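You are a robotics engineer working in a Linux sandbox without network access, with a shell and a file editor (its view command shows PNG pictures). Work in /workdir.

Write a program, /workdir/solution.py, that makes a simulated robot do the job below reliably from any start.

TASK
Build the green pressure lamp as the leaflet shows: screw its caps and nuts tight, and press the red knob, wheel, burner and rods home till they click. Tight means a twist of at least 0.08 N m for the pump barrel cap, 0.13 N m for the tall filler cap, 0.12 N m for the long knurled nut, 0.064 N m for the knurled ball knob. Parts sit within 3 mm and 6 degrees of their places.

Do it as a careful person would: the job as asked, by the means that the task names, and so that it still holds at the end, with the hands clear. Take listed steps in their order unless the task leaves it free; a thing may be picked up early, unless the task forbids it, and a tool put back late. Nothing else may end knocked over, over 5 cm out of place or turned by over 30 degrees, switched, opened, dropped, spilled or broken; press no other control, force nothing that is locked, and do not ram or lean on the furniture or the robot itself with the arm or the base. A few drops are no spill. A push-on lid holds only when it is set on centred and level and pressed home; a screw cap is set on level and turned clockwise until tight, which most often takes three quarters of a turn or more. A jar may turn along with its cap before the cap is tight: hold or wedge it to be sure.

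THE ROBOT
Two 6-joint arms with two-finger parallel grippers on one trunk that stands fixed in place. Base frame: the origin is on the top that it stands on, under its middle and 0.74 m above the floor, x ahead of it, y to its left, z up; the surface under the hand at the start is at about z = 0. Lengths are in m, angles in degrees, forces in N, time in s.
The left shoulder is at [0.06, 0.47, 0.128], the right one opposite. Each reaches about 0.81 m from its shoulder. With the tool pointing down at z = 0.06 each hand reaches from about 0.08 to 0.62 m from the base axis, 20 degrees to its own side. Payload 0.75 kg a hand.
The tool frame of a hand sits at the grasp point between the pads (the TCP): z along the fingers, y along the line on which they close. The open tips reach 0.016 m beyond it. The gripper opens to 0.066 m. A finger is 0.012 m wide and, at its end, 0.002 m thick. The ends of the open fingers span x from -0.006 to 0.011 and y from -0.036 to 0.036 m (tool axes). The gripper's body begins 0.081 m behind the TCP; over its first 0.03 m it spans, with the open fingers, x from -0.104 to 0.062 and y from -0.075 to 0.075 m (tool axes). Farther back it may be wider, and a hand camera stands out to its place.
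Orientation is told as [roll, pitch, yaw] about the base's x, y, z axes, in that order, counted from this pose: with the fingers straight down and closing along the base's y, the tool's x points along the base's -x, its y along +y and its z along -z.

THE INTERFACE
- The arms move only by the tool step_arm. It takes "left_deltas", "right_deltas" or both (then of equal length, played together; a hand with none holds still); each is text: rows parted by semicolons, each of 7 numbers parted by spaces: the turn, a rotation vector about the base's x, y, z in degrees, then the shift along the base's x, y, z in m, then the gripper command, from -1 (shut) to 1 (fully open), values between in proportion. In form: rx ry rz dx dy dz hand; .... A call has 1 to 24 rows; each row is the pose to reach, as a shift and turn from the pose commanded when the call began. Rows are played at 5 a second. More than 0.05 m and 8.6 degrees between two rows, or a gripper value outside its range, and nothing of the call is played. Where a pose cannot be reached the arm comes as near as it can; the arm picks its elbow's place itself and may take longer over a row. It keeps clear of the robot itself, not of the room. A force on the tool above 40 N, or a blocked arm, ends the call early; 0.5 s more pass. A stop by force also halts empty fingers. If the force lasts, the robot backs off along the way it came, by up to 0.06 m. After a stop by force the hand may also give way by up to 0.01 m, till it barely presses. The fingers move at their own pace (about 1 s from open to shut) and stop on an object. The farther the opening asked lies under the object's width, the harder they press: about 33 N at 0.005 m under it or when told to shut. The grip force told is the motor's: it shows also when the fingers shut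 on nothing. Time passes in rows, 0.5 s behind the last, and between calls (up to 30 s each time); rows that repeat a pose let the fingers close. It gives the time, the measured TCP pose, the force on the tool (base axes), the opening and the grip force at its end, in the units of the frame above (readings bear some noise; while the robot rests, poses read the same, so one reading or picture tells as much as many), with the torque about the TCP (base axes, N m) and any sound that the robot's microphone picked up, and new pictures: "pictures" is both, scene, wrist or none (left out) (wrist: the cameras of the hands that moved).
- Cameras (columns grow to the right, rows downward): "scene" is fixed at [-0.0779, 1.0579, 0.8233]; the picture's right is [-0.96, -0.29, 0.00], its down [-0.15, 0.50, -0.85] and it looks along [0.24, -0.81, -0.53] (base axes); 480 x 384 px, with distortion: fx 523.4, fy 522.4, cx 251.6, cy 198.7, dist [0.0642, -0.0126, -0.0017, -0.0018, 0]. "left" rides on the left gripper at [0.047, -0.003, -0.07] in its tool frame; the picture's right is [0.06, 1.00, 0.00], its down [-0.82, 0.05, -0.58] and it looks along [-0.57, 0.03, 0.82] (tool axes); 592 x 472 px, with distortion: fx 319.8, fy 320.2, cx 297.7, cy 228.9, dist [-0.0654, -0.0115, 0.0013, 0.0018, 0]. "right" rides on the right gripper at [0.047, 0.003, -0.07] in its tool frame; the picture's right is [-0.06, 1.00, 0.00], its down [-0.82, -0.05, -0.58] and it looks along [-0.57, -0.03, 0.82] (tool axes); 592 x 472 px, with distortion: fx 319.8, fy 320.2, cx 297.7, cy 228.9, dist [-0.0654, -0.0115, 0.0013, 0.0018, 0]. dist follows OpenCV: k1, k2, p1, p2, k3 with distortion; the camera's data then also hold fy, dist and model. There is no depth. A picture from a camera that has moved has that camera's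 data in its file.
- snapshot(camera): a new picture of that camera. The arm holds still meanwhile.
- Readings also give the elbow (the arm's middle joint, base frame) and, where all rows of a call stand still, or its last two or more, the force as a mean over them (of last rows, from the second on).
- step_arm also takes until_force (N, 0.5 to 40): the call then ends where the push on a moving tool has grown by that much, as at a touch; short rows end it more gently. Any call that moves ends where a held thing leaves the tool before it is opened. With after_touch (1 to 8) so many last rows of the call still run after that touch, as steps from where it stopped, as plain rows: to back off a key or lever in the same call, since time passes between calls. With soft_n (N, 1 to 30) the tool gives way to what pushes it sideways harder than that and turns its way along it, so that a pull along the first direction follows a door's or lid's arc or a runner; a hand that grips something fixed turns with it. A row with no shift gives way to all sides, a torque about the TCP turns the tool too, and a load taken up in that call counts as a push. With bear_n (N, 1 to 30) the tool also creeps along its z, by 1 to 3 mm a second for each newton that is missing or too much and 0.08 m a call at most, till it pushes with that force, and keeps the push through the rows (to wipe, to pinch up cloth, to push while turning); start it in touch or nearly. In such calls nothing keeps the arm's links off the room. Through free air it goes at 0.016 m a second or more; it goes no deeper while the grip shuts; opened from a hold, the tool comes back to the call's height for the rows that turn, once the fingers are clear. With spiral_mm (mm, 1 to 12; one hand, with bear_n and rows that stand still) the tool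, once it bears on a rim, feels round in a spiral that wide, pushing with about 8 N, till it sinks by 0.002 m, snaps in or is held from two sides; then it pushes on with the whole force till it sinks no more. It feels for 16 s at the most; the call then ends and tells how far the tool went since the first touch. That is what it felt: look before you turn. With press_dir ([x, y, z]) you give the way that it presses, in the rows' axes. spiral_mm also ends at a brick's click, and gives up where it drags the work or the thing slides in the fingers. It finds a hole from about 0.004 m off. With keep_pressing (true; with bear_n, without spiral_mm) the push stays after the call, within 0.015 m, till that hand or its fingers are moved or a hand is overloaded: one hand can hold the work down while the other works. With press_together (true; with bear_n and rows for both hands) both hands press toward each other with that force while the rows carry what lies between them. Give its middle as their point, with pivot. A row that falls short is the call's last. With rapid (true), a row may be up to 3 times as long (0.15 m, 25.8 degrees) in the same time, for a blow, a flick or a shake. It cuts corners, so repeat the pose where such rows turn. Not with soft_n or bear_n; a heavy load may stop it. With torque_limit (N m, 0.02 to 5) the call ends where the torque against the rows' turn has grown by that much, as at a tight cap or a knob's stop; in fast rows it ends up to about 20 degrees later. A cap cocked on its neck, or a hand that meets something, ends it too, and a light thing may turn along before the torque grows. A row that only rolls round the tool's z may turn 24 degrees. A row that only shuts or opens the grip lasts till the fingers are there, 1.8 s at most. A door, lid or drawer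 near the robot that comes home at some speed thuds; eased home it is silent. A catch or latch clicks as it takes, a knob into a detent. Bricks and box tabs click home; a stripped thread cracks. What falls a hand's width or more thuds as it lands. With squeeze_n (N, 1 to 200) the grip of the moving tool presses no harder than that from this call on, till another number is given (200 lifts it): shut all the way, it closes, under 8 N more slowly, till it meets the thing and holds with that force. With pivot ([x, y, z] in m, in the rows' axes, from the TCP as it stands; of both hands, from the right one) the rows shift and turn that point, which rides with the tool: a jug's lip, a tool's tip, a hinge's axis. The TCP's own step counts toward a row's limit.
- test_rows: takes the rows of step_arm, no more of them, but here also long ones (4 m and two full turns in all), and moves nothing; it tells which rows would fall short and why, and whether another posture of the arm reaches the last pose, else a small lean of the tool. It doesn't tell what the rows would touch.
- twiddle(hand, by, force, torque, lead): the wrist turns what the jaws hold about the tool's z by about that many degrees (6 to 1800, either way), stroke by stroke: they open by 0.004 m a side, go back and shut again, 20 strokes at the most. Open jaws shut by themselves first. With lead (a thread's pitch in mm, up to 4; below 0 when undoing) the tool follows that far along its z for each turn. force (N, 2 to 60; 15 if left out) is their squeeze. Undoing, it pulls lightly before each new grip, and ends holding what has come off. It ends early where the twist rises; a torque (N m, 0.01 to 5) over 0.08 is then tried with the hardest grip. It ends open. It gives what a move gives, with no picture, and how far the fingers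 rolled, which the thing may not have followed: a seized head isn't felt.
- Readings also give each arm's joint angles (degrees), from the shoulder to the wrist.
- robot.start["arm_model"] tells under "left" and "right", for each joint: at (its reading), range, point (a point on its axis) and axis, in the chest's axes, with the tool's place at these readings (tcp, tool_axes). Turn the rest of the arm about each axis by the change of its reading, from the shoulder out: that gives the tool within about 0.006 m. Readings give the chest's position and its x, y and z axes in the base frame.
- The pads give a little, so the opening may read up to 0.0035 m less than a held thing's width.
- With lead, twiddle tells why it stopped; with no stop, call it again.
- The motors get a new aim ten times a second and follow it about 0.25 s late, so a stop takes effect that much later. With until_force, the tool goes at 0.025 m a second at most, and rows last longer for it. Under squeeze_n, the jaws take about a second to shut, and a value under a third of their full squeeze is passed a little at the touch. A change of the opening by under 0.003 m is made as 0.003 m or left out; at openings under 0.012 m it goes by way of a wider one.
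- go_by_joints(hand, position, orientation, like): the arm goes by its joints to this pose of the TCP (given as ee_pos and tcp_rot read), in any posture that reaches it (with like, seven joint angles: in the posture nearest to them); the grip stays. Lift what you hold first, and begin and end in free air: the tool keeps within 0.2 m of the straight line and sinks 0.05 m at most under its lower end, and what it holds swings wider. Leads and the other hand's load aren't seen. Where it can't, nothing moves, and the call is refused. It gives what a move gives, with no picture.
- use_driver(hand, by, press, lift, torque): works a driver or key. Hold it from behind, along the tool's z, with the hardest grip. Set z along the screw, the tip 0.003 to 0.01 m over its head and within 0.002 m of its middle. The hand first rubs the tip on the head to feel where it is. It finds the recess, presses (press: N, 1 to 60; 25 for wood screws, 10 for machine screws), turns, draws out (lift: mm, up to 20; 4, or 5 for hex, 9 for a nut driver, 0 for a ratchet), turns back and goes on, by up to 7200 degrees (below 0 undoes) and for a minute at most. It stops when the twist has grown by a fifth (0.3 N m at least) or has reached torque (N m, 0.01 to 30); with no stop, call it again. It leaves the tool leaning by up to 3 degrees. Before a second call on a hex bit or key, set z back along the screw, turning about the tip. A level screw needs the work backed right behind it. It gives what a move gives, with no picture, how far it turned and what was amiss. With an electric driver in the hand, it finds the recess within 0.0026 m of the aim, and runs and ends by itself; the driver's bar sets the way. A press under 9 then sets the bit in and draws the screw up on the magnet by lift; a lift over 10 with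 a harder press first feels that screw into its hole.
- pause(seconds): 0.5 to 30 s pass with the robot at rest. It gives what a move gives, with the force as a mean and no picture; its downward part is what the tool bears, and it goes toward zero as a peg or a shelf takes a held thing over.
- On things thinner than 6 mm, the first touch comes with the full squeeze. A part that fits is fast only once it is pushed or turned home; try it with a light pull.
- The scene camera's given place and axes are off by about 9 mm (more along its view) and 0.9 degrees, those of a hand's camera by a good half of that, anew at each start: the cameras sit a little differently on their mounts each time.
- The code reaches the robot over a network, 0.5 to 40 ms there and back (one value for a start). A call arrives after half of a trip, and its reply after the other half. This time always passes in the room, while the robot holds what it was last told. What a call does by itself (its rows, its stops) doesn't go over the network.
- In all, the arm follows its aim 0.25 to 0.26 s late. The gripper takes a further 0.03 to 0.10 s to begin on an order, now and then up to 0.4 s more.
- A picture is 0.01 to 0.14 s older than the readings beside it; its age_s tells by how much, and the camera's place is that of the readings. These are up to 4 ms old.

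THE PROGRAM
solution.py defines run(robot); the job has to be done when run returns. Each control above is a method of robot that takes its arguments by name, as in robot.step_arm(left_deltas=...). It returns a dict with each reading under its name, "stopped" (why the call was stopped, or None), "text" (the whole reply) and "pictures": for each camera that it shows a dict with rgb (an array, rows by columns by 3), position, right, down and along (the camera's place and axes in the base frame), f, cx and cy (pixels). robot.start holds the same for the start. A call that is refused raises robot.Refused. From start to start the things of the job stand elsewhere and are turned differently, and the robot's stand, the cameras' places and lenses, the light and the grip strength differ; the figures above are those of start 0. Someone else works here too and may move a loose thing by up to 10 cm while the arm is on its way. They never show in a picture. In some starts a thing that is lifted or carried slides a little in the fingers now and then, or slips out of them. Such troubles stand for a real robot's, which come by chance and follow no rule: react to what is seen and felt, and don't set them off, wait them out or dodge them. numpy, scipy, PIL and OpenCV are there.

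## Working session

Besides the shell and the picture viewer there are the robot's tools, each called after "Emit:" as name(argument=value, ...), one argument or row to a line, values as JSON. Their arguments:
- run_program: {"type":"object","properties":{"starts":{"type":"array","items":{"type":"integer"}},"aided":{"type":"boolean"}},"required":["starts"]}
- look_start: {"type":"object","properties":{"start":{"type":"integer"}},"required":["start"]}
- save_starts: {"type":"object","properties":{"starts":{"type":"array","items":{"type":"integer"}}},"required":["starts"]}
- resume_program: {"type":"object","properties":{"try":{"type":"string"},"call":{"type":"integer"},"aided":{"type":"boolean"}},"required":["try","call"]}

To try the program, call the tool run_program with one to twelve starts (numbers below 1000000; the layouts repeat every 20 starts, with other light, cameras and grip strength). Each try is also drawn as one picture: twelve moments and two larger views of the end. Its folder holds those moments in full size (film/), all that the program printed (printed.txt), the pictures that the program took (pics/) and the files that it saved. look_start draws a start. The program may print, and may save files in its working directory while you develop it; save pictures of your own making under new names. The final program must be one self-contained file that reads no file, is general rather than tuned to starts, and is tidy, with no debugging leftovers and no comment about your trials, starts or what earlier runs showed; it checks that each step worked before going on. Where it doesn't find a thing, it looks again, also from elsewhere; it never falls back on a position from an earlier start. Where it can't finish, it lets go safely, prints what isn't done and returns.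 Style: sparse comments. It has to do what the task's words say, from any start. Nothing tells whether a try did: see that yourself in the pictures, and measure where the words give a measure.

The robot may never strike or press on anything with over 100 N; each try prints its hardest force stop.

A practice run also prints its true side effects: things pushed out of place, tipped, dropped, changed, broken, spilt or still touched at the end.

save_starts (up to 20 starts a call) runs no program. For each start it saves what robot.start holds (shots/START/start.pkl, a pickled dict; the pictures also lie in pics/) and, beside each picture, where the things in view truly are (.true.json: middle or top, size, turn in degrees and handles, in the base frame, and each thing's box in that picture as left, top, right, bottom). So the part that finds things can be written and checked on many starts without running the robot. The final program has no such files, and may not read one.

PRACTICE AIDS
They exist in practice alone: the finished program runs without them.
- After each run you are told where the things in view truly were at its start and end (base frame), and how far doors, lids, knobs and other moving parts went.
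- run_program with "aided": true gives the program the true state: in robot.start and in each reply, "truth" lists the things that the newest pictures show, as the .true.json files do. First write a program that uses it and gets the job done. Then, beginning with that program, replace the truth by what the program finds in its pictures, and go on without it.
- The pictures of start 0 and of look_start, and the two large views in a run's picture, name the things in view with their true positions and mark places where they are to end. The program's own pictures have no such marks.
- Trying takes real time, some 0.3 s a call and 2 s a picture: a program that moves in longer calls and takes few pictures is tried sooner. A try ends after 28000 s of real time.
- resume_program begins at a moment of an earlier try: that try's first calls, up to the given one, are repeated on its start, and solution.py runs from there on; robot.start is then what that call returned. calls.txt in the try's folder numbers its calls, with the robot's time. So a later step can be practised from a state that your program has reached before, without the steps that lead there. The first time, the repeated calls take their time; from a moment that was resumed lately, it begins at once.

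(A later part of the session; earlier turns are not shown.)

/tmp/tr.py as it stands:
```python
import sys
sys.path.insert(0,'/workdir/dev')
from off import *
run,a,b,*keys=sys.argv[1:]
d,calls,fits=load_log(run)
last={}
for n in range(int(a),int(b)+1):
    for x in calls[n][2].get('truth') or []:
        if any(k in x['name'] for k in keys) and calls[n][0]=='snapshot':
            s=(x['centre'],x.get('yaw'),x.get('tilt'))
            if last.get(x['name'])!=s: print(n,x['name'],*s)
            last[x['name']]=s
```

```bash
cd /workdir/runs; R=017 /tmp/seg 77 "nut" | grep -v " fit \|creep" | cut -c1-210 | sed 's/  */ /g' | head -50; cd ../dev; python /tmp/tr.py 017_start77 860 1030 nut
```

```text
879/810 inspect nut [0.59 0.66] [115. 102.] [0.26 0.64] best 0.66 lead 0.38 (-163.9 -250.5 9.7|33.3 83.3 -34.0)
879/810 inspect nut [0.59 0.66] [115. 102.] [0.26 0.64] best 0.66 lead 0.38 (-163.9 -250.5 9.7|33.2 83.3 -34.0)
880/812 inspect nut [0.59 0.66] [115. 102.] [0.26 0.64] best 0.66 lead 0.38 (-163.9 -250.5 9.7|33.2 83.3 -34.0)
883/817 inspect nut [0.61 0.66] [177. 170.] [0.04 0.66] best 0.66 lead 0.63 (-163.7 -250.5 9.9|33.3 83.2 -34.0)
883/817 plan nut right to tank (-27.0 0.0 120.0|0.0 0.0 0.0) cost 3.2 = 1.5 + 1.7 lean -50 turn 0>315 [45. 19. 91. 52. 67. 84.] total 3.2
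883/817 watch 51 best 2.26 own 0.33 far 0.15 slope 14
897/834 TROUBLE the right arm was stopped 
903/839 inspect nut [0.63 0.55] [105. 115.] [ 0.79 -0.18] best 0.63 lead 0.96 (-164.2 -249.7 9.5|99.9 -40.7 102.4)
906/845 inspect nut [0.62 0.57] [173. 180.] [ 0.8 -0.19] best 0.62 lead 0.99 (-163.4 -250.2 10.2|99.8 -40.5 102.7)
906/845 plan nut right to tank (-27.0 0.0 120.0|0.0 0.0 0.0) cost 3.9 = 1.9 + 2.0 lean -50 turn 0>315 [45. 19. 91. 52. 67. 84.] total 3.9
906/845 watch 54 best 2.20 own 0.28 far 0.15 slope 26
919/860 TROUBLE the right arm was stopped 
925/865 inspect nut [0.63 0.58] [105. 113.] [0.8 0.35] best 0.63 lead 0.45 (-164.3 -249.7 9.5|100.1 -40.8 102.3)
928/870 inspect nut [0.63 0.57] [173. 180.] [ 0.8 -0.18] best 0.63 lead 0.98 (-163.5 -250.2 10.1|100.0 -40.6 102.5)
928/870 plan nut right to tank (-27.0 0.0 120.0|0.0 0.0 0.0) cost 3.5 = 1.7 + 1.8 lean -50 turn 0>315 [45. 19. 91. 52. 67. 84.] total 3.5
928/870 watch 55 best 2.26 own 0.33 far 0.15 slope 14
945/889 TROUBLE the fingers do not get round the nut 
951/894 inspect nut [0.63 0.59] [ 98. 110.] [0.76 0.32] best 0.63 lead 0.44 (-164.3 -249.8 9.5|100.3 -40.7 102.2)
954/900 inspect nut [0.62 0.57] [166. 175.] [0.76 0.27] best 0.62 lead 0.48 (-163.6 -250.3 10.1|100.1 -40.6 102.4)
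955/902 inspect nut [0.62 0.57] [166. 175.] [0.76 0.28] best 0.62 lead 0.48 (-163.6 -250.3 10.1|100.1 -40.6 102.4)
958/904 inspect nut [0.62 0.59] [234. 238.] [ 0.76 -0.13] best 0.62 lead 0.89 (-163.6 -250.2 10.0|100.2 -40.6 102.4)
958/904 plan nut right to tank (-27.0 0.0 120.0|0.0 0.0 0.0) cost 3.9 = 1.9 + 2.0 lean -50 turn 0>315 [45. 19. 91. 52. 67. 84.] total 3.9
958/904 watch 66 best 2.28 own 0.18 far 0.19 slope 38
979/923 TROUBLE the fingers do not get round the nut 
985/928 inspect nut [0.64 0.6 ] [ 98. 108.] [0.71 0.32] best 0.64 lead 0.38 (-164.5 -249.8 9.0|99.5 -40.5 102.7)
988/932 inspect nut [0.62 0.57] [168. 175.] [ 0.72 -0.06] best 0.62 lead 0.78 (-163.5 -250.3 10.1|99.4 -40.3 102.9)
988/932 plan nut right to tank (-27.0 0.0 120.0|0.0 0.0 0.0) cost 4.7 = 1.7 + 3.1 lean -60 turn 0>315 [42. 20. 95. 63. 69. 74.] total 4.7
988/932 watch 65 best 2.21 own 0.28 far 0.15 slope 26
1001/948 TROUBLE the fingers do not get round the nut 
1007/953 inspect nut [0.64 0.57] [102. 112.] [ 0.64 -0. ] best 0.64 lead 0.64 (-164.1 -250.2 9.5|99.7 -39.7 103.5)
1007/953 inspect nut [0.64 0.57] [102. 114.] [0.64 0.16] best 0.64 lead 0.48 (-164.1 -250.2 9.5|99.6 -39.7 103.6)
1008/956 inspect nut [0.64 0.58] [102. 115.] [0.64 0.26] best 0.64 lead 0.38 (-164.1 -250.2 9.5|99.6 -39.7 103.5)
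1011/962 inspect nut [0.64 0.59] [170. 177.] [0.68 0. ] best 0.64 lead 0.67 (-163.5 -250.4 10.0|99.7 -39.8 103.5)
1011/962 plan nut right to tank (-27.0 0.0 120.0|0.0 0.0 0.0) cost 4.4 = 1.7 + 2.7 lean 60 turn 180>120 [ 45. 13. 106. 70. 53. -103.] total 4.4
1011/962 watch 60 best 2.35 own 0.22 far 0.15 slope 26
1025/981 TROUBLE the fingers do not get round the nut 
1028/984 RESULT nut False 180s (-162.5 -250.9 9.4|99.4 -40.7 102.5) []
1028/984 CHECKPOINT nut
1032/993 END wall 1333 cpu 95
860 long knurled nut [0.158, -0.291, 0.011] 135.0 90
```

```bash
cd /workdir/dev; python /tmp/tr.py 017_start74 700 1700 "burner plate" | awk '{print}' | cut -c1-80 | awk 'NR%2==1' | head -50; grep "STEP\|RESULT" ../runs/017_start74/out.txt | cut -c1-120 | tail -16
```

```text
706 burner plate [0.47, 0.095, 0.029] -90.0 0
737 burner plate [0.358, -0.077, 0.16] -87.0 1
742 burner plate [0.358, -0.077, 0.153] -87.0 0
767 burner plate [0.358, -0.078, 0.131] -87.0 3
1004 burner plate [0.357, -0.079, 0.128] -86.0 0
1044 burner plate [0.357, -0.078, 0.128] -86.0 0
1074 burner plate [0.359, -0.077, 0.128] -87.0 0
1136 burner plate [0.359, -0.077, 0.128] -87.0 0
1260 burner plate [0.36, -0.078, 0.128] -88.0 0
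1347 burner plate [0.36, -0.078, 0.128] -88.0 0
1698 burner plate [0.386, -0.109, 0.143] -86.0 15
712/684 STEP plate
773/740 RESULT plate True 56s (-0.5 -0.3 110.2|0.2 0.0 0.2) []
773/740 STEP baffle
858/834 RESULT baffle True 94s (-0.3 0.9 112.7|-0.0 0.1 -0.5) []
858/834 STEP generator
907/879 RESULT generator True 45s (-27.0 0.4 116.1|0.1 -0.3 -60.3) []
907/879 STEP nut
1160/1139 RESULT nut True 260s (-26.9 0.7 115.1|1.6 0.2 -72.4) []
1160/1139 STEP burner
1293/1267 RESULT burner True 128s (0.1 1.0 113.2|0.3 -0.1 -2.0) ['snap']
1293/1267 STEP rod 1
1439/1393 RESULT rod 1 True 126s (41.6 -42.0 112.8|0.0 -0.2 45.5) ['snap']
1439/1393 STEP rod 2
1580/1525 RESULT rod 2 True 132s (-43.0 -41.8 112.8|0.6 -0.7 134.9) ['snap']
1580/1525 STEP rod 3
1881/1916 RESULT rod 3 False 390s (57.8 88.2 17.0|-43.1 -82.0 -43.3) []
```

```bash
cd /workdir/dev; wc -l p*.py; cat p9_grasp.py
```

```text
   102 p0_head.py
   117 p1_shapes.py
    98 p2_models.py
   185 p3_view.py
   229 p4_arm.py
   211 p5_world.py
   204 p6_find.py
   248 p7_plan.py
   138 p8_survey.py
   293 p9_grasp.py
   307 pa_hands.py
    88 pb_job.py
  2220 total


# ---------------------------------------------------------------- the leaflet (millimetres and degrees)

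class Place:
    """A pose in the frame of a host. A part gets there from above, through gates: at each, a height on its own axis
    (the mouth) meets a point of another thing. A turn by period makes no difference (0: no turn does)."""

    def __init__(self, host, local, gates, period=0):
        self.host, self.local, self.period = host, local, period
        self.gates = [(mouth * MM, guide, np.array(point) * MM) for mouth, guide, point in gates]

    def pose(self, world, part=None):
        """The place in the board's frame, turned as nearly as may be like the part."""
        T = world.things[self.host].T @ self.local
        if part is None:
            return T
        R = T[:3, :3].T @ swing(part.T[:3, 2], T[:3, 2]) @ part.T[:3, :3]
        yaw = np.arctan2(R[1, 0], R[0, 0]) / DEG
        return T @ spot(0, 0, 0, self.period * round(yaw / self.period) if self.period else yaw)

    def heights(self, world):
        """How far above the place the part meets each gate."""
        level = self.pose(world)[2, 3]
        return [apply(world.things[guide].T, point)[2] - mouth - level for mouth, guide, point in self.gates]

    def lift(self, world):
        return max(self.heights(world)) + 18 * MM


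class Grip:
    """The fingers close on width, radius away from the part's axis, and reach down to the height low.
    Open, they have to pass the width span; they let go with some ease."""

    def __init__(self, width, low, radius=0.0, span=0.0, ease=6.0):
        self.width, self.low, self.radius = width * MM, low * MM, radius * MM
        self.wide, self.loose = (max(width, span) + 8) * MM, (max(width, span) + ease) * MM

    def holds(self, arm):
        return max(0.93 * self.width - 3.7 * MM, 0.8 * MM) < arm.opening < self.width + 3 * MM


class Step:
    """One part: where on the tank it is set down, and how much deeper it then goes: screwed to a twist,
    pressed with the fingers on a ledge, or by its own weight. Till then it may stand askew by lean."""

    def __init__(self, name, at, gates, grip, period=0, deeper=0.0, twist=0.0, ledge=None, lean=2, squeeze=HARD):
        self.name, self.place, self.grip = name, Place('tank', spot(*at), gates, period), grip
        self.deeper, self.twist, self.ledge, self.lean, self.squeeze = deeper * MM, twist, ledge, lean * DEG, squeeze
        self.falls = bool(deeper and not twist and not ledge)

    def offset(self, world):
        """How far the part is from its final place: sideways, upward and in angle."""
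        part = world.things[self.name]
        d = gap(part.T, self.place.pose(world, part))
        return norm(d[:2]), d[2] + self.deeper, norm(d[3:])

    def rests(self, world):
        """Whether the part is set down in its place."""
        aside, height, angle = self.offset(world)
        return aside < 3 * MM and -3 * MM < height < 2.5 * MM + self.deeper * (not self.falls) and angle < self.lean + 5 * DEG

    def settle(self, world, height):
        """Keeps what is thought of the part within the play of its place, up to a height above its final one."""
        part, play = world.things[self.name], np.repeat([1.2 * MM, self.lean if height else 2 * DEG], 3)
        seat = inv(part.parent.T) @ shifted(self.place.pose(world, part), -self.deeper * Z)
        part.local, part.firm = nudge(seat, gap(part.local, seat).clip(-play, play + np.r_[height * Z, 0 * Z])), True


PUMP, FILLER, VALVE, FEED, MIDDLE = (0, -58), (0, 58), (-58, 0), (-27, 0), (0, 0)
PISTON, JET, STEM = ('plunger', (0, 0, 64.6)), ('generator', (0, 0, 82)), ('burner', (0, 0, 156.7))
STEPS = [
    Step('plunger', (*PUMP, 28.2), [(0, 'tank', (*PUMP, 76))], Grip(5.9, 52)),
    Step('pump cap', (*PUMP, 72.7), [(0, *PISTON), (11, *PISTON), (0, 'tank', (*PUMP, 76))], Grip(27, 3.5),
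         deeper=4.9, twist=0.08),
    Step('knob', (*PUMP, 87.6), [(0, *PISTON)], Grip(19.6, 3.5), deeper=1.5, ledge=Grip(0, 18.5)),
    Step('strainer', (*FILLER, 67), [(0, 'tank', (*FILLER, 79.7))], Grip(20.9, 14.5)),
    Step('wheel', (*VALVE, 78), [(0, 'tank', (*VALVE, 84))], Grip(28.3, 3.5), deeper=1.8, ledge=Grip(0, 16.8)),
    Step('filler cap', (*FILLER, 74), [(0, 'strainer', (0, 0, 20.1)), (0, 'tank', (*FILLER, 79.7))], Grip(29, 8),
         deeper=4.8, twist=0.13),
    Step('collar', (*MIDDLE, 64), [(0, 'tank', (*MIDDLE, 126)), (0, 'tank', (*MIDDLE, 92))], Grip(1.9, 32, 39.1)),
    Step('plate', (*MIDDLE, 110.2), [(0, 'tank', (*MIDDLE, 126))], Grip(2.3, 3.8, 51.8), period=360),
    Step('baffle', (*MIDDLE, 113), [(0, 'tank', (*MIDDLE, 126))], Grip(25.7, 3.8), period=360),
    Step('generator', (*FEED, 116.2), [(0, 'tank', (*FEED, 126))], Grip(5.7, 52)),
    Step('nut', (*FEED, 120), [(0, *JET), (26, *JET), (0, 'tank', (*FEED, 129))], Grip(20.6, 15),
         deeper=5.2, twist=0.12),
    Step('burner', (*MIDDLE, 115.3), [(0, 'tank', (*MIDDLE, 123.1))], Grip(5.9, 103), period=360,
         deeper=1.7, ledge=Grip(5.9, 100)),
    *[Step(f'rod {k + 1}', (*at, 114), [(0, 'plate', (*at, 12.8))], Grip(5.9, 66, span=10.4),
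           deeper=1.5, ledge=Grip(4.7, 88, span=12), lean=8) for k, at in enumerate(BOSSES)],
    Step('globe', (*MIDDLE, 112.6), [(0, *STEM), (0, 'plate', (0, 0, 105)), (0, 'plate', (0, 0, 8.5))],
         Grip(2.6, 84, 47.8)),
    Step('ring', (*MIDDLE, 209), [(0, *STEM), (0, 'globe', (0, 0, 99))], Grip(2.1, 4, 51.8, ease=3.8),
         period=90, deeper=11.7),
    Step('hood', (*MIDDLE, 205.5), [(0, *STEM), (46, *STEM)], Grip(58, 37)),
    Step('ball', (*MIDDLE, 265.6), [(0, *STEM)], Grip(25, 9),
         deeper=6.1, twist=0.064, ledge=Grip(0, 26), squeeze=10),
]
ROD_RACKS = [spot(*at, 12) for at in (*ROD_RACK, (-10, -255))]
RACKS = {'plunger': [HOMES['plunger']], 'burner': [HOMES['burner']], 'generator': [HOMES['generator']],
         **{f'rod {k + 1}': ROD_RACKS for k in range(4)}}
ANCHORS = np.array([(-70, -240, 0), (-70, 160, 0), (-180, -110, 0)]) * MM


def stations(world, part, lying):
    """Free places where a part can be put down, to be taken afresh."""
    others = [t for t in world.things.values() if t is not part]
    if part.name in RACKS and not lying:
        places = [Place('board', T, [(0, 'board', (*T[:2, 3] / MM, 26))]) for T in RACKS[part.name]]
        if part.name.startswith('rod'):
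            places += [step.place for step in STEPS if step.name.startswith('rod') and step.name != part.name]
        return [place for place in places if all(norm(t.T[:3, 3] - place.pose(world)[:3, 3]) > 12 * MM for t in others)]
    turns = [rot(Z * yaw * DEG) @ rot(Y * 90 * DEG) for yaw in range(0, 360, 45)] if lying else [np.eye(3)]
    cloud = (part.cloud - part.middle) @ turns[0].T
    clutter = cKDTree(np.vstack([apply(t.T, t.cloud)[:, :2] for t in others]))
    places = []
    for anchor in ANCHORS:
        spots = anchor + square(60, 10)
        room = clutter.query(spots[:, :2])[0] - norm(cloud[:, :2], axis=1).max()
        k = np.argmax(np.minimum(room, 30 * MM) - 0.15 * norm(spots - anchor, axis=1))
        for R in turns if room[k] > 8 * MM else ():
            T = frame(spots[k] + (floor(spots[k]) - cloud[:, 2].min()) * Z - R @ part.middle, R)
            places.append(Place('board', T, [(0, 'board', T[:3, 3] / MM + 6 * Z)]))
    return places


# ---------------------------------------------------------------- choosing grasps

LEANS, TURNS = np.arange(-170, 181, 10) * DEG, np.arange(24) * 15 * DEG
TILTS, ROLLS = np.arange(0, 41, 4) * DEG, np.arange(48) * 7.5 * DEG
PAD, AXLE = np.array([2.5, 0, 9.8]) * MM, np.array([0.5, 0, 9.8]) * MM
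DEPTH, TIP = 5.5 * MM, 5.1 * MM


def grasps(grip):
    """The tool's poses in the part's frame, by lean, wall and turn."""
    lean, wall, turn = np.meshgrid(LEANS, (-1, 1) if grip.radius else (0,), TURNS, indexing='ij')
    R = spins(Z, turn) @ spins(Y, np.pi - lean)
    height = grip.low + np.maximum(DEPTH * np.cos(lean) + TIP * np.abs(np.sin(lean)), 3 * MM)
    return frames(height[..., None] * Z + wall[..., None] * grip.radius * R[..., 1] - R @ PAD, R)


def rolls(arm, grip, part):
    """The tool's poses in a cap's frame, by tilt toward the shoulder and by turn about the tool's own axis."""
    toward = apply(inv(part.T), arm.base[:3, 3])
    R = spins(unit(np.cross(Z, toward)), TILTS[:, None]) @ spins(Z, ROLLS + np.arctan2(*toward[1::-1])) @ rot(Y * np.pi)
    return frames((grip.low + DEPTH) * Z - R @ AXLE, R)


def rate(room, T, rise, opening):
    """The cost of each tool pose, reached from rise above it; infinite where it cannot be had. Also gives the postures."""
    shape, T = T.shape[:-2], T.reshape(-1, 4, 4)
    Q = np.array([room.arm.solve(frames(T[:, :3, 3] + h * Z, T[:, :3, :3])) for h in levels(rise)])
    cost = strain(Q).max(0) + (np.arccos(-T[:, 2, 2].clip(-1, 1)) / (45 * DEG)) ** 2 + 3 * T[:, 2, 1] ** 2
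    cost[(T[:, 2, 2] > -0.15) | (np.abs(T[:, 2, 1]) > 0.6) | ~(np.ptp(Q, axis=0).max(1) < 70 * DEG)] = np.inf
    tightest = np.full(len(T), 1.0)
    for postures in Q:
        k = np.flatnonzero(np.isfinite(cost) & (tightest > 1.2 * MM))
        tightest[k] = np.minimum(tightest[k], room.margins(postures[k], opening))
    cost += np.where(tightest > 1.2 * MM, 4 * np.exp(-np.abs(tightest) / (3 * MM)), np.inf)
    cost += RANDOM.random(len(cost)) * min(room.arm.world.setbacks, 3)
    return cost.reshape(shape), Q[0].reshape(*shape, 6)


def levels(rise):
    return np.linspace(0, rise, 3 + int(rise / 0.06))


def column(arm, T, rise):
    """The postures on the way up from a tool pose."""
    return list(arm.solve(np.array([shifted(T, h * Z) for h in levels(rise)])))


def headroom(grip, part):
    """How far the hand has to rise to be clear of the part."""
    return max(0.035, apply(part.T, part.cloud)[:, 2].max() - apply(part.T, Z * grip.low)[2] + 0.018)


def reaches(arm, grip, part, G):
    """The costs and postures of the grasps G of a part where it is."""
    return rate(Room(arm, [arm.other], [part, arm.world.board]), part.T @ G, headroom(grip, part), grip.wide)


def sweeps(cost, Q):
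    """For each grasp of a cap: the cost of the best clockwise stroke that begins with it, and its angle."""
    worst, best, angle = cost, np.full(cost.shape, np.inf), np.zeros(cost.shape)
    for n, swept in enumerate(ROLLS[1:25], 1):
        smooth = np.abs(np.roll(Q, n, -2) - np.roll(Q, n - 1, -2)).max(-1) < 40 * DEG
        worst = np.maximum(worst, np.where(smooth, np.roll(cost, n, -1), np.inf))
        better = worst + np.pi / swept < best
        best, angle = np.where(better, worst + np.pi / swept, best), np.where(better, swept, angle)
    return best, angle


class Plan:
    """The one of the grasps G that serves best both to take a part and to put it at a place."""

    def __init__(self, arm, grip, part, place, G, picks):
        world = arm.world
        self.arm, self.place, self.lift, target = arm, place, place.lift(world), place.pose(world)
        T = target @ G
        T[~np.isfinite(picks).any(-1)] = np.nan
        room = Room(arm, [arm.other, part], [part.at(target)] * (part is not arm.held) + [world.board])
        puts, Q = rate(room, T, self.lift, grip.loose)
        link = np.where((np.subtract.outer(np.arange(24), np.arange(24)) * 15) % (place.period or 15), np.inf, 0)
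        total = picks[..., None] + puts[..., None, :] + link
        lean, wall, first, second = np.unravel_index(total.argmin(), total.shape)
        self.cost, self.grasp = total.min(), G[lean, wall, first]
        self.target = T[lean, wall, second] @ inv(self.grasp)
        self.text = '%s to %s %s cost %.1f = %.1f + %.1f lean %.0f turn %.0f>%.0f %s' % (arm.side, place.host, pose(place.local), self.cost, picks[lean, wall, first], puts[lean, wall, second], LEANS[lean] / DEG, first * 15, second * 15, (Q[lean, wall, second] / DEG).round())  #D


def plans(world, grip, part, places):
    """The feasible ways to get the part to one of the places, the cheapest first."""
    found = []
    for arm in world.arms if places else ():
        if part is arm.held:
            G = frames(np.zeros(3), spins(Z, TURNS))[None, None] @ inv(part.local)
            picks = np.where(TURNS, np.inf, 0)[None, None]
        elif part is not arm.other.held:
            G = grasps(grip)
            picks = reaches(arm, grip, part, G)[0]
        if part is not arm.other.held and np.isfinite(picks).any():
            found += [Plan(arm, grip, part, place, G, picks) for place in places]
    return sorted((plan for plan in found if np.isfinite(plan.cost)), key=lambda plan: plan.cost)


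def choose(world, step, direct=True):
    """The plan that takes the part to its place or, where no good grasp serves for that, to a station on the way."""
    part = world.things[step.name]
    found = plans(world, step.grip, part, [step.place] * direct)[:1]
    for lying, good in ((False, 3.5 if part.name.startswith('rod') else 7), (True, 12))[:2 - (part.name == 'burner')]:
        if any(plan.cost < good for plan in found):
            break
        for plan in plans(world, step.grip, part, stations(world, part, lying)):
            if any(other.cost < max(good, np.hypot(plan.cost, 3)) for other in found):
                break
            world.things[step.name] = ghost = part.at(plan.target)
            onward = plans(world, step.grip, ghost, [step.place])
            world.things[step.name] = part
            plan.cost = norm([plan.cost, 2, onward[0].cost if onward else 50])
            found.append(plan)
    if not found:
        raise Trouble(f'no grasp serves for the {step.name}')
    say('  plan', step.name, min(found, key=lambda plan: plan.cost).text, 'total %.1f' % min(plan.cost for plan in found))  #D
    return min(found, key=lambda plan: plan.cost)


def watch(arm, part, poses, grasp, opening, postures):
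    """Brings the idle arm to where it best sees the part, held at the poses, and the lamp beside it.
    It keeps clear of the other arm's postures."""
    worker, others, stages = arm.other, [t for t in arm.world.things.values() if t is not part], []
    lamp = np.vstack([apply(t.T, t.outline) for t in arm.world.stack(arm.world.things['tank']) if t is not part])[::7]

    def view_at(eye, q):
        view = copy.copy(eye.view)
        view.T = eye.posed(q)[0] @ eye.mount
        return view

    def insight(view, ghost, hiding):
        edges = Edges(view, [ghost], [ghost, *others, *hiding], 6.0)
        J = np.c_[edges.push, np.cross(edges.P - ghost.T[:3, 3], edges.push)]
        return J.T @ J * 15 / (len(J) + 40)

    def doubt(q):
        view, fingers = view_at(arm, q), arm.bulk(q, OPEN)[:2]
        deviations = [np.diag(np.linalg.inv(known + insight(view, ghost, hand + fingers))) ** 0.5
                      for ghost, hand, known in stages]
        rays = lamp[view.within(view.project(lamp))] - view.T[:3, 3]
        seen = cast([stages[0][0], *stages[0][1], *fingers], view.T[:3, 3], unit(rays))[0] > norm(rays, axis=1)
        return (np.average(deviations, 0, weights) @ np.r_[np.array([1, 1, 0.4]) / MM, np.array([0.4, 0.4, 0]) / DEG]
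                + 2 * np.exp(-seen.sum() / 25))

    for T in poses:
        ghost, q = part.at(T), worker.solve(T @ grasp)
        hand = worker.bulk(q, opening)
        stages.append((ghost, hand, np.linalg.inv(spread(2, 4)) + 0.1 * insight(view_at(worker, q), ghost, hand[:2])))
    weights = (3, 1)[:len(poses)]
    target = np.average([apply(T, 0.7 * part.middle) for T in poses], 0, weights)
    swept = [part.at(worker.posed(q)[0] @ inv(grasp)) for q in postures if np.isfinite(q).all()]
    room, tried = Room(arm, close=swept, postures=postures), []
    for distances in ((0.14, 0.18, 0.24, 0.33), (0.4, 0.48)):
        Q, _, far, roll = sights(arm, target, np.array(distances) + part.sizes.max() / 2, (14, 26, 38, 52))
        cost = 0.1 * np.abs(roll) + 0.3 * strain(Q) + 0.1 * norm((Q - arm.q) * STRAIN, axis=1)
        order = np.argsort(cost + 3 * far + RANDOM.random(len(Q)))[:900]
        for k in np.array_split(order, len(order) // 30 + 1):
            if len(tried) < 50:
                tried += [(cost[i] + doubt(Q[i]), i) for i in k[room.margins(Q[k], OPEN) > WIDE + 8 * MM]]
        if tried:
            say('  watch', len(tried), 'best %.2f' % min(tried)[0], 'own %.2f' % cost[min(tried)[1]], 'far %.2f' % far[min(tried)[1]], 'slope %.0f' % (np.arcsin(-_[min(tried)[1], 2]) / DEG))  #D
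            return travel(arm, Q[min(tried)[1]], OPEN)
    say('  watch PARKED')  #D
    park(arm)
```

```bash
cd /workdir/dev; cat pa_hands.py
```

```text
# ---------------------------------------------------------------- handling

GIVE = 1 / np.array([60, 265, 300, 15, 45, 15])


def slippage(arm, shift, turn):
    """How a held part may have slid and swung between the pads."""
    L = lever(PAD - arm.held.local[:3, 3])
    return L @ spread(shift * np.array([1, 0.1, 1]), turn * np.array([0.7, 1, 0.35])) @ L.T


def observe(arm, part, near, far, shove=0):
    """Looks at a part with both cameras; the tank may have been shoved by some millimetres."""
    world, tank = arm.world, arm.world.things['tank']
    views = [world.snap(arm.other), world.snap(arm)]
    if shove:
        world.jostle(shove)
        track(views, tank, spread(0, 0), spread([7, 7, 0], [0, 0, 6]))
    if shove > 1:
        spin(views, tank, 36)
        world.jostle(1.5)
        world.fit(views, world.stack(tank), 0.3)
    for view in views:
        view.placed = world.register(view)
    if part is arm.held:
        world.fit(views[:1], arm.fingers, 0.45, spread(0.2, 0.2))
    found = track(views, part, near, far)
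    say('   observe', part.name, found, pose(part.T), 'local', pose(part.local))  #D
    return found


def check_load(arm, grip, scale=0.3, swings=()):
    """Finds how the part lies in the fingers; it may have swung by some of the angles."""
    world, part = arm.world, arm.held
    if not grip.holds(arm):
        raise Trouble(f'the {part.name} has slipped out')
    if observe(arm, part, slippage(arm, scale, 1.5 * scale), slippage(arm, 5, 10)) or not len(swings):
        return
    views, known = [arm.other.view, arm.view], [t for t in world.things.values() if t is not part]
    ghosts = [part.at(arm.T @ frame(PAD, rot(Y * angle)) @ shifted(part.local, -PAD)) for angle in swings]
    shares = [share * count / (count + 10) for share, count in (polish(g, views, known, spread(3, 5)) for g in ghosts)]
    say('   swings', np.array(shares))  #D
    if max(shares) > enough(part):
        part.local = inv(arm.T) @ ghosts[np.argmax(shares)].T
        track(views, part, slippage(arm, 1.5, 3) + spread(0.5, 1), slippage(arm, 5, 10))


def approach(arm, grip, part, grasp, seated=False):
    """Brings the open fingers round the part."""
    travel(arm, arm.solve(shifted(part.T @ grasp, headroom(grip, part) * Z)), min(grip.wide, OPEN))
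    view, far = look(arm), spread([6, 6, 0.5], np.array([2, 2, 8]) + 5 * np.abs(part.T[:3, 2]))
    if not seated and not track([view], part, spread([0.7, 0.7, 0.2], 0.7), far):
        arm.world.lose(part)
        raise Trouble(f'the {part.name} is not where it was')
    line(arm, shifted(part.T @ grasp, 15 * MM * Z))
    track([look(arm)], part, spread(0.2, 0.2), spread([1, 1, 0.3], 0.5) if seated else spread([2, 2, 0.3], 1))
    steer(arm, shifted(part.T @ grasp, 10 * MM * Z), PAD, 2, 3 * MM)
    goal = shifted(part.T @ grasp, -1.2 * MM * Z)
    if lower(arm, goal, PAD) > 3.5 * MM:
        raise Trouble(f'the fingers do not get round the {part.name}')
    if arm.force[2] < 7:
        steer(arm, goal, PAD, 2)
    say('   at grasp', pose(inv(part.T @ grasp) @ arm.T))  #D


def close(arm, grip, part, squeeze=HARD):
    arm.grip(0, squeeze_n=squeeze)
    say('   gripped', 'opening %.1f' % (arm.opening / MM), arm.force)  #D
    if grip.width and not grip.holds(arm):
        raise Trouble(f'the {part.name} is not between the fingers')


def unthread(world, step):
    """How far the part has to rise to be clear of the lamp."""
    d = world.things[step.name].T[:3, 3] - step.place.pose(world)[:3, 3]
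    return max(step.place.lift(world) - d[2], 0) * (norm(d[:2]) < 15 * MM)


def take(arm, step, part, grasp):
    """Grips the part and lifts it."""
    approach(arm, step.grip, part, grasp)
    close(arm, step.grip, part)
    local, rise = inv(arm.T) @ part.T, max(headroom(step.grip, part), unthread(arm.world, step))
    arm.held, part.firm = part, False
    part.local = shifted(local, -Y * apply(local, apply(grasp, PAD))[1])
    arm.world.put(part.name, part.local, slippage(arm, 1, 2) + spread(0.3, 0.7), arm)
    line(arm, shifted(arm.T, rise * Z), 8 * MM)


def bear(arm, force):
    """Makes the hand push down with about that force."""
    middle, play = arm.lag(arm.q)
    arm.slack = -np.sign(force * arm.J[2]) * [0, 1, 1, 0, 0, 0]
    arm.send([chain(arm.q + middle + arm.idle + arm.slack * play - force * GIVE * arm.J[2])[0]])


def relax(arm):
    bear(arm, 0)


def release(arm, grip, host):
    part = arm.held
    relax(arm)
    T = part.T
    arm.grip(grip.loose)
    arm.held = None
    arm.world.put(part.name, inv(host.T) @ T, spread(1, 2), host)


def bring(arm, grip, place, falls):
    """Takes the held part through its gates and down to its place."""
    world, part = arm.world, arm.held

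    def over(height):
        R = place.pose(world, part)[:3, :3]
        return frame(apply(world.things[guide].T, point) + (height - mouth) * Z, R) @ inv(part.local)

    def tip():
        return apply(part.local, mouth * Z)

    for k, (mouth, guide, point) in enumerate(place.gates):
        for height in (9 * MM, 4.5 * MM):
            if above(arm, over(height), tip()) > -1.5 * MM or not k:
                if k:
                    lower(arm, over(height), tip())
                else:
                    line(arm, over(np.clip(above(arm, over(0), tip()), height, height + 3 * MM)), 8 * MM)
                steer(arm, over(height), tip(), 2, 2 * MM)
                check_load(arm, grip)
        room, last = place.heights(world)[k], k == len(place.gates) - 1
        depth, beyond = (room, -0.5 * MM if falls else 6 * MM) if last else (3 * MM, 0)
        for attempt in range(6):
            aside = heading(2.4 * attempt) * 0.45 * MM * max(attempt - 1, 0) ** 0.7
            steer(arm, shifted(over(2 * MM), aside), tip())
            say('   gate', k, pose(part.T), 'off', (apply(arm.T, tip()) - apply(over(0), tip())) / MM)  #D
            short = lower(arm, shifted(over(-depth - beyond), aside), tip()) - beyond
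            say('   down', pose(part.T), 'short %.1f' % (short / MM), arm.force)  #D
            if short < min(0.5 * depth, 3 * MM) + 3 * MM * falls:
                if depth > 8 * MM:
                    check_load(arm, grip, 1)
                if depth <= 8 * MM or above(arm, over(0), tip()) < -0.3 * depth:
                    break
            relax(arm)
            world.jostle(1)
            line(arm, shifted(arm.T, (5 * MM - above(arm, over(0), tip())) * Z), 6 * MM)
            check_load(arm, grip, 1)
        else:
            raise Trouble(f'the {part.name} does not go on')
    world.jostle(0.7)


def move(world, step, plan):
    """Takes the part, unless it is in hand already, and puts it at the plan's place."""
    arm, grip, part, swings = plan.arm, step.grip, world.things[step.name], np.arange(-60, 61, 10) * DEG

    def post_watcher():
        gates = plan.place.heights(world)
        stages = [shifted(plan.target, h * Z) for h in (gates[-1] + 6 * MM, gates[0] * (len(gates) > 1))]
        postures = column(arm, plan.target @ plan.grasp, plan.lift) + column(arm, part.T @ plan.grasp, headroom(grip, part))
        watch(arm.other, part, stages, plan.grasp, grip.width, postures)

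    post_watcher()
    if arm.held is None:
        take(arm, step, part, plan.grasp)
        check_load(arm, grip, 1, swings)
    for _ in range(3):
        slid = gap(inv(part.local), plan.grasp)
        if norm(slid[:3]) > 5 * MM or norm(slid[3:]) > 8 * DEG:
            plan = choose(world, step)
            post_watcher()
        before = part.local
        travel(arm, arm.solve(shifted(plan.target, plan.lift * Z) @ inv(part.local)))
        check_load(arm, grip, 1, swings)
        if norm(gap(inv(part.local), inv(before))[:3]) < 4 * MM:
            break
    falls = step.falls and plan.place is step.place
    bring(arm, grip, plan.place, falls)
    release(arm, grip, world.things[plan.place.host])
    sunk = plan.place.pose(world)[2, 3] - part.T[2, 3]
    part.local = shifted(part.local, (sunk - step.deeper if falls else max(sunk, 0)) * Z)
    withdraw(arm)
    part.firm = observe(arm, part, spread(0.3, 0.5), spread([4, 4, 2 + 5 * falls], 4))


# ---------------------------------------------------------------- pressing and screwing

STIFF, FIRM, SPARE = 0.07, 0.1, 0.085
PITCH = 1.15 * MM


def get_hold(world, step, turning):
    """Brings the arm that suits best round a part that rests in its place. Gives it, its grasp and its stroke."""
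    part, grip, choices = world.things[step.name], step.grip if turning else step.ledge, []
    for arm in world.arms:
        G = rolls(arm, grip, part) if turning else grasps(grip)
        cost, Q = reaches(arm, grip, part, G)
        cost, angle = sweeps(cost + 130 * G[..., 2, 1] ** 2 + TILTS[:, None] / (20 * DEG), Q) if turning else (
            cost + np.abs(LEANS)[:, None, None] / (15 * DEG), np.zeros(cost.shape))
        k = np.unravel_index(cost.argmin(), cost.shape)
        say('  hold', arm.side, 'cost %.1f lean %.0f turn %.0f angle %.0f' % (cost[k], (TILTS if turning else LEANS)[k[0]] / DEG, k[-1] * (7.5 if turning else 15), angle[k] / DEG), Q[k] / DEG)  #D
        choices.append((cost[k], arm, G[k], angle[k]))
    cost, arm, grasp, angle = min(choices, key=lambda choice: choice[0])
    if not np.isfinite(cost):
        raise Trouble(f'neither arm can get at the {part.name}')
    postures = [arm.solve(part.T @ grasp @ frame(R=rot(Z * a))) for a in np.linspace(0, angle, 7)]
    watch(arm.other, part, [part.T], grasp, grip.width, postures + column(arm, part.T @ grasp, headroom(grip, part)))
    approach(arm, grip, part, grasp, True)
    return arm, grasp, angle


def press(world, step):
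    """Pushes the part down, ever harder, until it clicks."""
    part, grip = world.things[step.name], step.ledge
    arm, grasp, _ = get_hold(world, step, False)
    close(arm, grip, part)
    if step.offset(world)[2] > 2.5 * DEG:
        part.local = inv(part.parent.T) @ step.place.pose(world, part)
        steer(arm, part.T @ grasp, PAD, 3, 3 * MM)
    lower(arm, shifted(part.T @ grasp, -8 * MM * Z), PAD)
    start = arm.T
    for force in range(6, 50, 3):
        bear(arm, force)
        say('     press', force, (apply(arm.T, PAD) - apply(start, PAD)) / MM, arm.force, (angles(arm.command) - arm.q) / DEG, world.sounds)  #D
        if world.clicked() or norm(arm.force) > 35 or norm(apply(arm.T, PAD) - apply(start, PAD)) > 14 * MM:
            break
    relax(arm)
    arm.grip(grip.loose)
    withdraw(arm)
    step.settle(world, step.deeper * (step.twist > 0 or not world.clicked()))
    observe(arm, part, spread([0.3, 0.3, 1], 1), spread(1, 2), 1.5)
    if not world.clicked():
        raise Trouble(f'the {part.name} does not click')


class Stroke:
    """One turn of a cap, made with the last joint alone."""

    def __init__(self, arm):
        self.arm, self.start, self.angle = arm, arm.q[5], 0.0

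    def twist(self):
        """The torque that the hand turns with, beyond its joint's friction."""
        return -self.arm.moment @ self.arm.reading[:3, 2] - 0.05

    def to(self, angle, pace=8 * DEG, **options):
        """Turns clockwise to an angle from the start; returns whether the hand was let through."""
        arm = self.arm
        turns = np.linspace(0, angle - self.angle, 2 + int(abs(angle - self.angle) / pace))
        free = arm.send([arm.command @ frame(R=rot(Z * a)) for a in turns[1:]], **options)
        self.angle = angle if free else arm.q[5] - self.start
        say('     turn', free, '%.1f %.1f' % (self.angle / DEG, (arm.q[5] - self.start) / DEG), apply(arm.T, AXLE) / MM, arm.force, 'twist %.2f lag %.2f op %.1f' % (self.twist(), (angles(arm.command) - arm.q)[5] / DEG, arm.opening / MM), truly())  #D
        return free

    def tighten(self, angle, pace, twist, stiff, push):
        """Turns fast while the cap runs freely. Once it is stiff, the hand pushes down to keep the tank from turning
        along, and turns in small steps until the cap bears well over the twist or the fingers slide on it.
        Returns the most that it bore."""
        last, most, slow, strained = 0.0, 0.0, 5 * stiff, 0
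        while self.angle < angle + (5 if slow else -1) * DEG and strained < 8 and most < twist + SPARE:
            if slow and push:
                bear(self.arm, push)
                self.angle, push = self.arm.q[5] - self.start, 0
            if slow:
                self.to(self.angle + 1.5 * DEG)
            elif not self.to(min(self.angle + 16 * pace, angle), pace, torque_limit=0.11):
                slow = 6
            last, most = self.twist(), max(most, (last + self.twist()) / 2)
            slow = max(slow - 1, 4 * (last > STIFF))
            strained += most > max(twist, FIRM)
        return most


def screw(world, step):
    """Turns the part clockwise, stroke by stroke, until it is down and bears its twist."""
    part, tank, grip = world.things[step.name], world.things['tank'], step.grip
    arm, grasp, angle = get_hold(world, step, True)
    borne, held, squeeze, push = 0.0, 0, step.squeeze, 65 * step.twist * (step.squeeze == HARD)
    for turns in np.arange(0, 10, angle / (2 * np.pi)):
        relax(arm)
        close(arm, grip, part, squeeze)
        world.fixed.add(step.name)
        stroke, low = Stroke(arm), step.offset(world)[1] < 1.4 * MM
        borne = stroke.tighten(angle, (4 if low else 14) * DEG, step.twist, borne > STIFF, push)
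        held += borne > max(step.twist, FIRM)
        tight = held == 3 or borne > step.twist + SPARE
        if (borne > STIFF or turns > 7) and borne < FIRM:
            squeeze = min(1.2 * squeeze, HARD)
        relax(arm)
        arm.grip(grip.loose)
        part.local = shifted(part.local, -PITCH * stroke.angle / (2 * np.pi) * Z * (step.offset(world)[1] > 0))
        observe(arm, part, spread([0.2, 0.2, 0.6], [0.3, 0.3, 0]), spread([1, 1, 2], [1, 1, 0]), 1 + (borne > STIFF))
        step.settle(world, step.deeper)
        say('   stroke', tight, 'borne %.2f' % borne, pose(part.local), 'tank', pose(tank.T), truly())  #D
        if tight or world.popped():
            break
        stroke.to(0, 22 * DEG)
        # The tank creeps along with the cap; gripping a little to one side draws it back.
        back = np.cross(part.T[:3, 3] - tank.T[:3, 3], Z) * np.clip(rotvec(tank.T[:3, :3])[2] / 4, -DEG, DEG)
        steer(arm, shifted(part.T @ grasp, back - 1 * MM * Z), AXLE, 3)
    withdraw(arm)
    observe(arm, part, spread(0.5, 0.5), spread([1, 1, 2], 1), 1.5)
    if world.popped():
        raise Trouble(f'what the {part.name} is screwed to has come loose')
    if not tight or step.offset(world)[1] > 2 * MM:
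        raise Trouble(f'the {part.name} is not tight')
```

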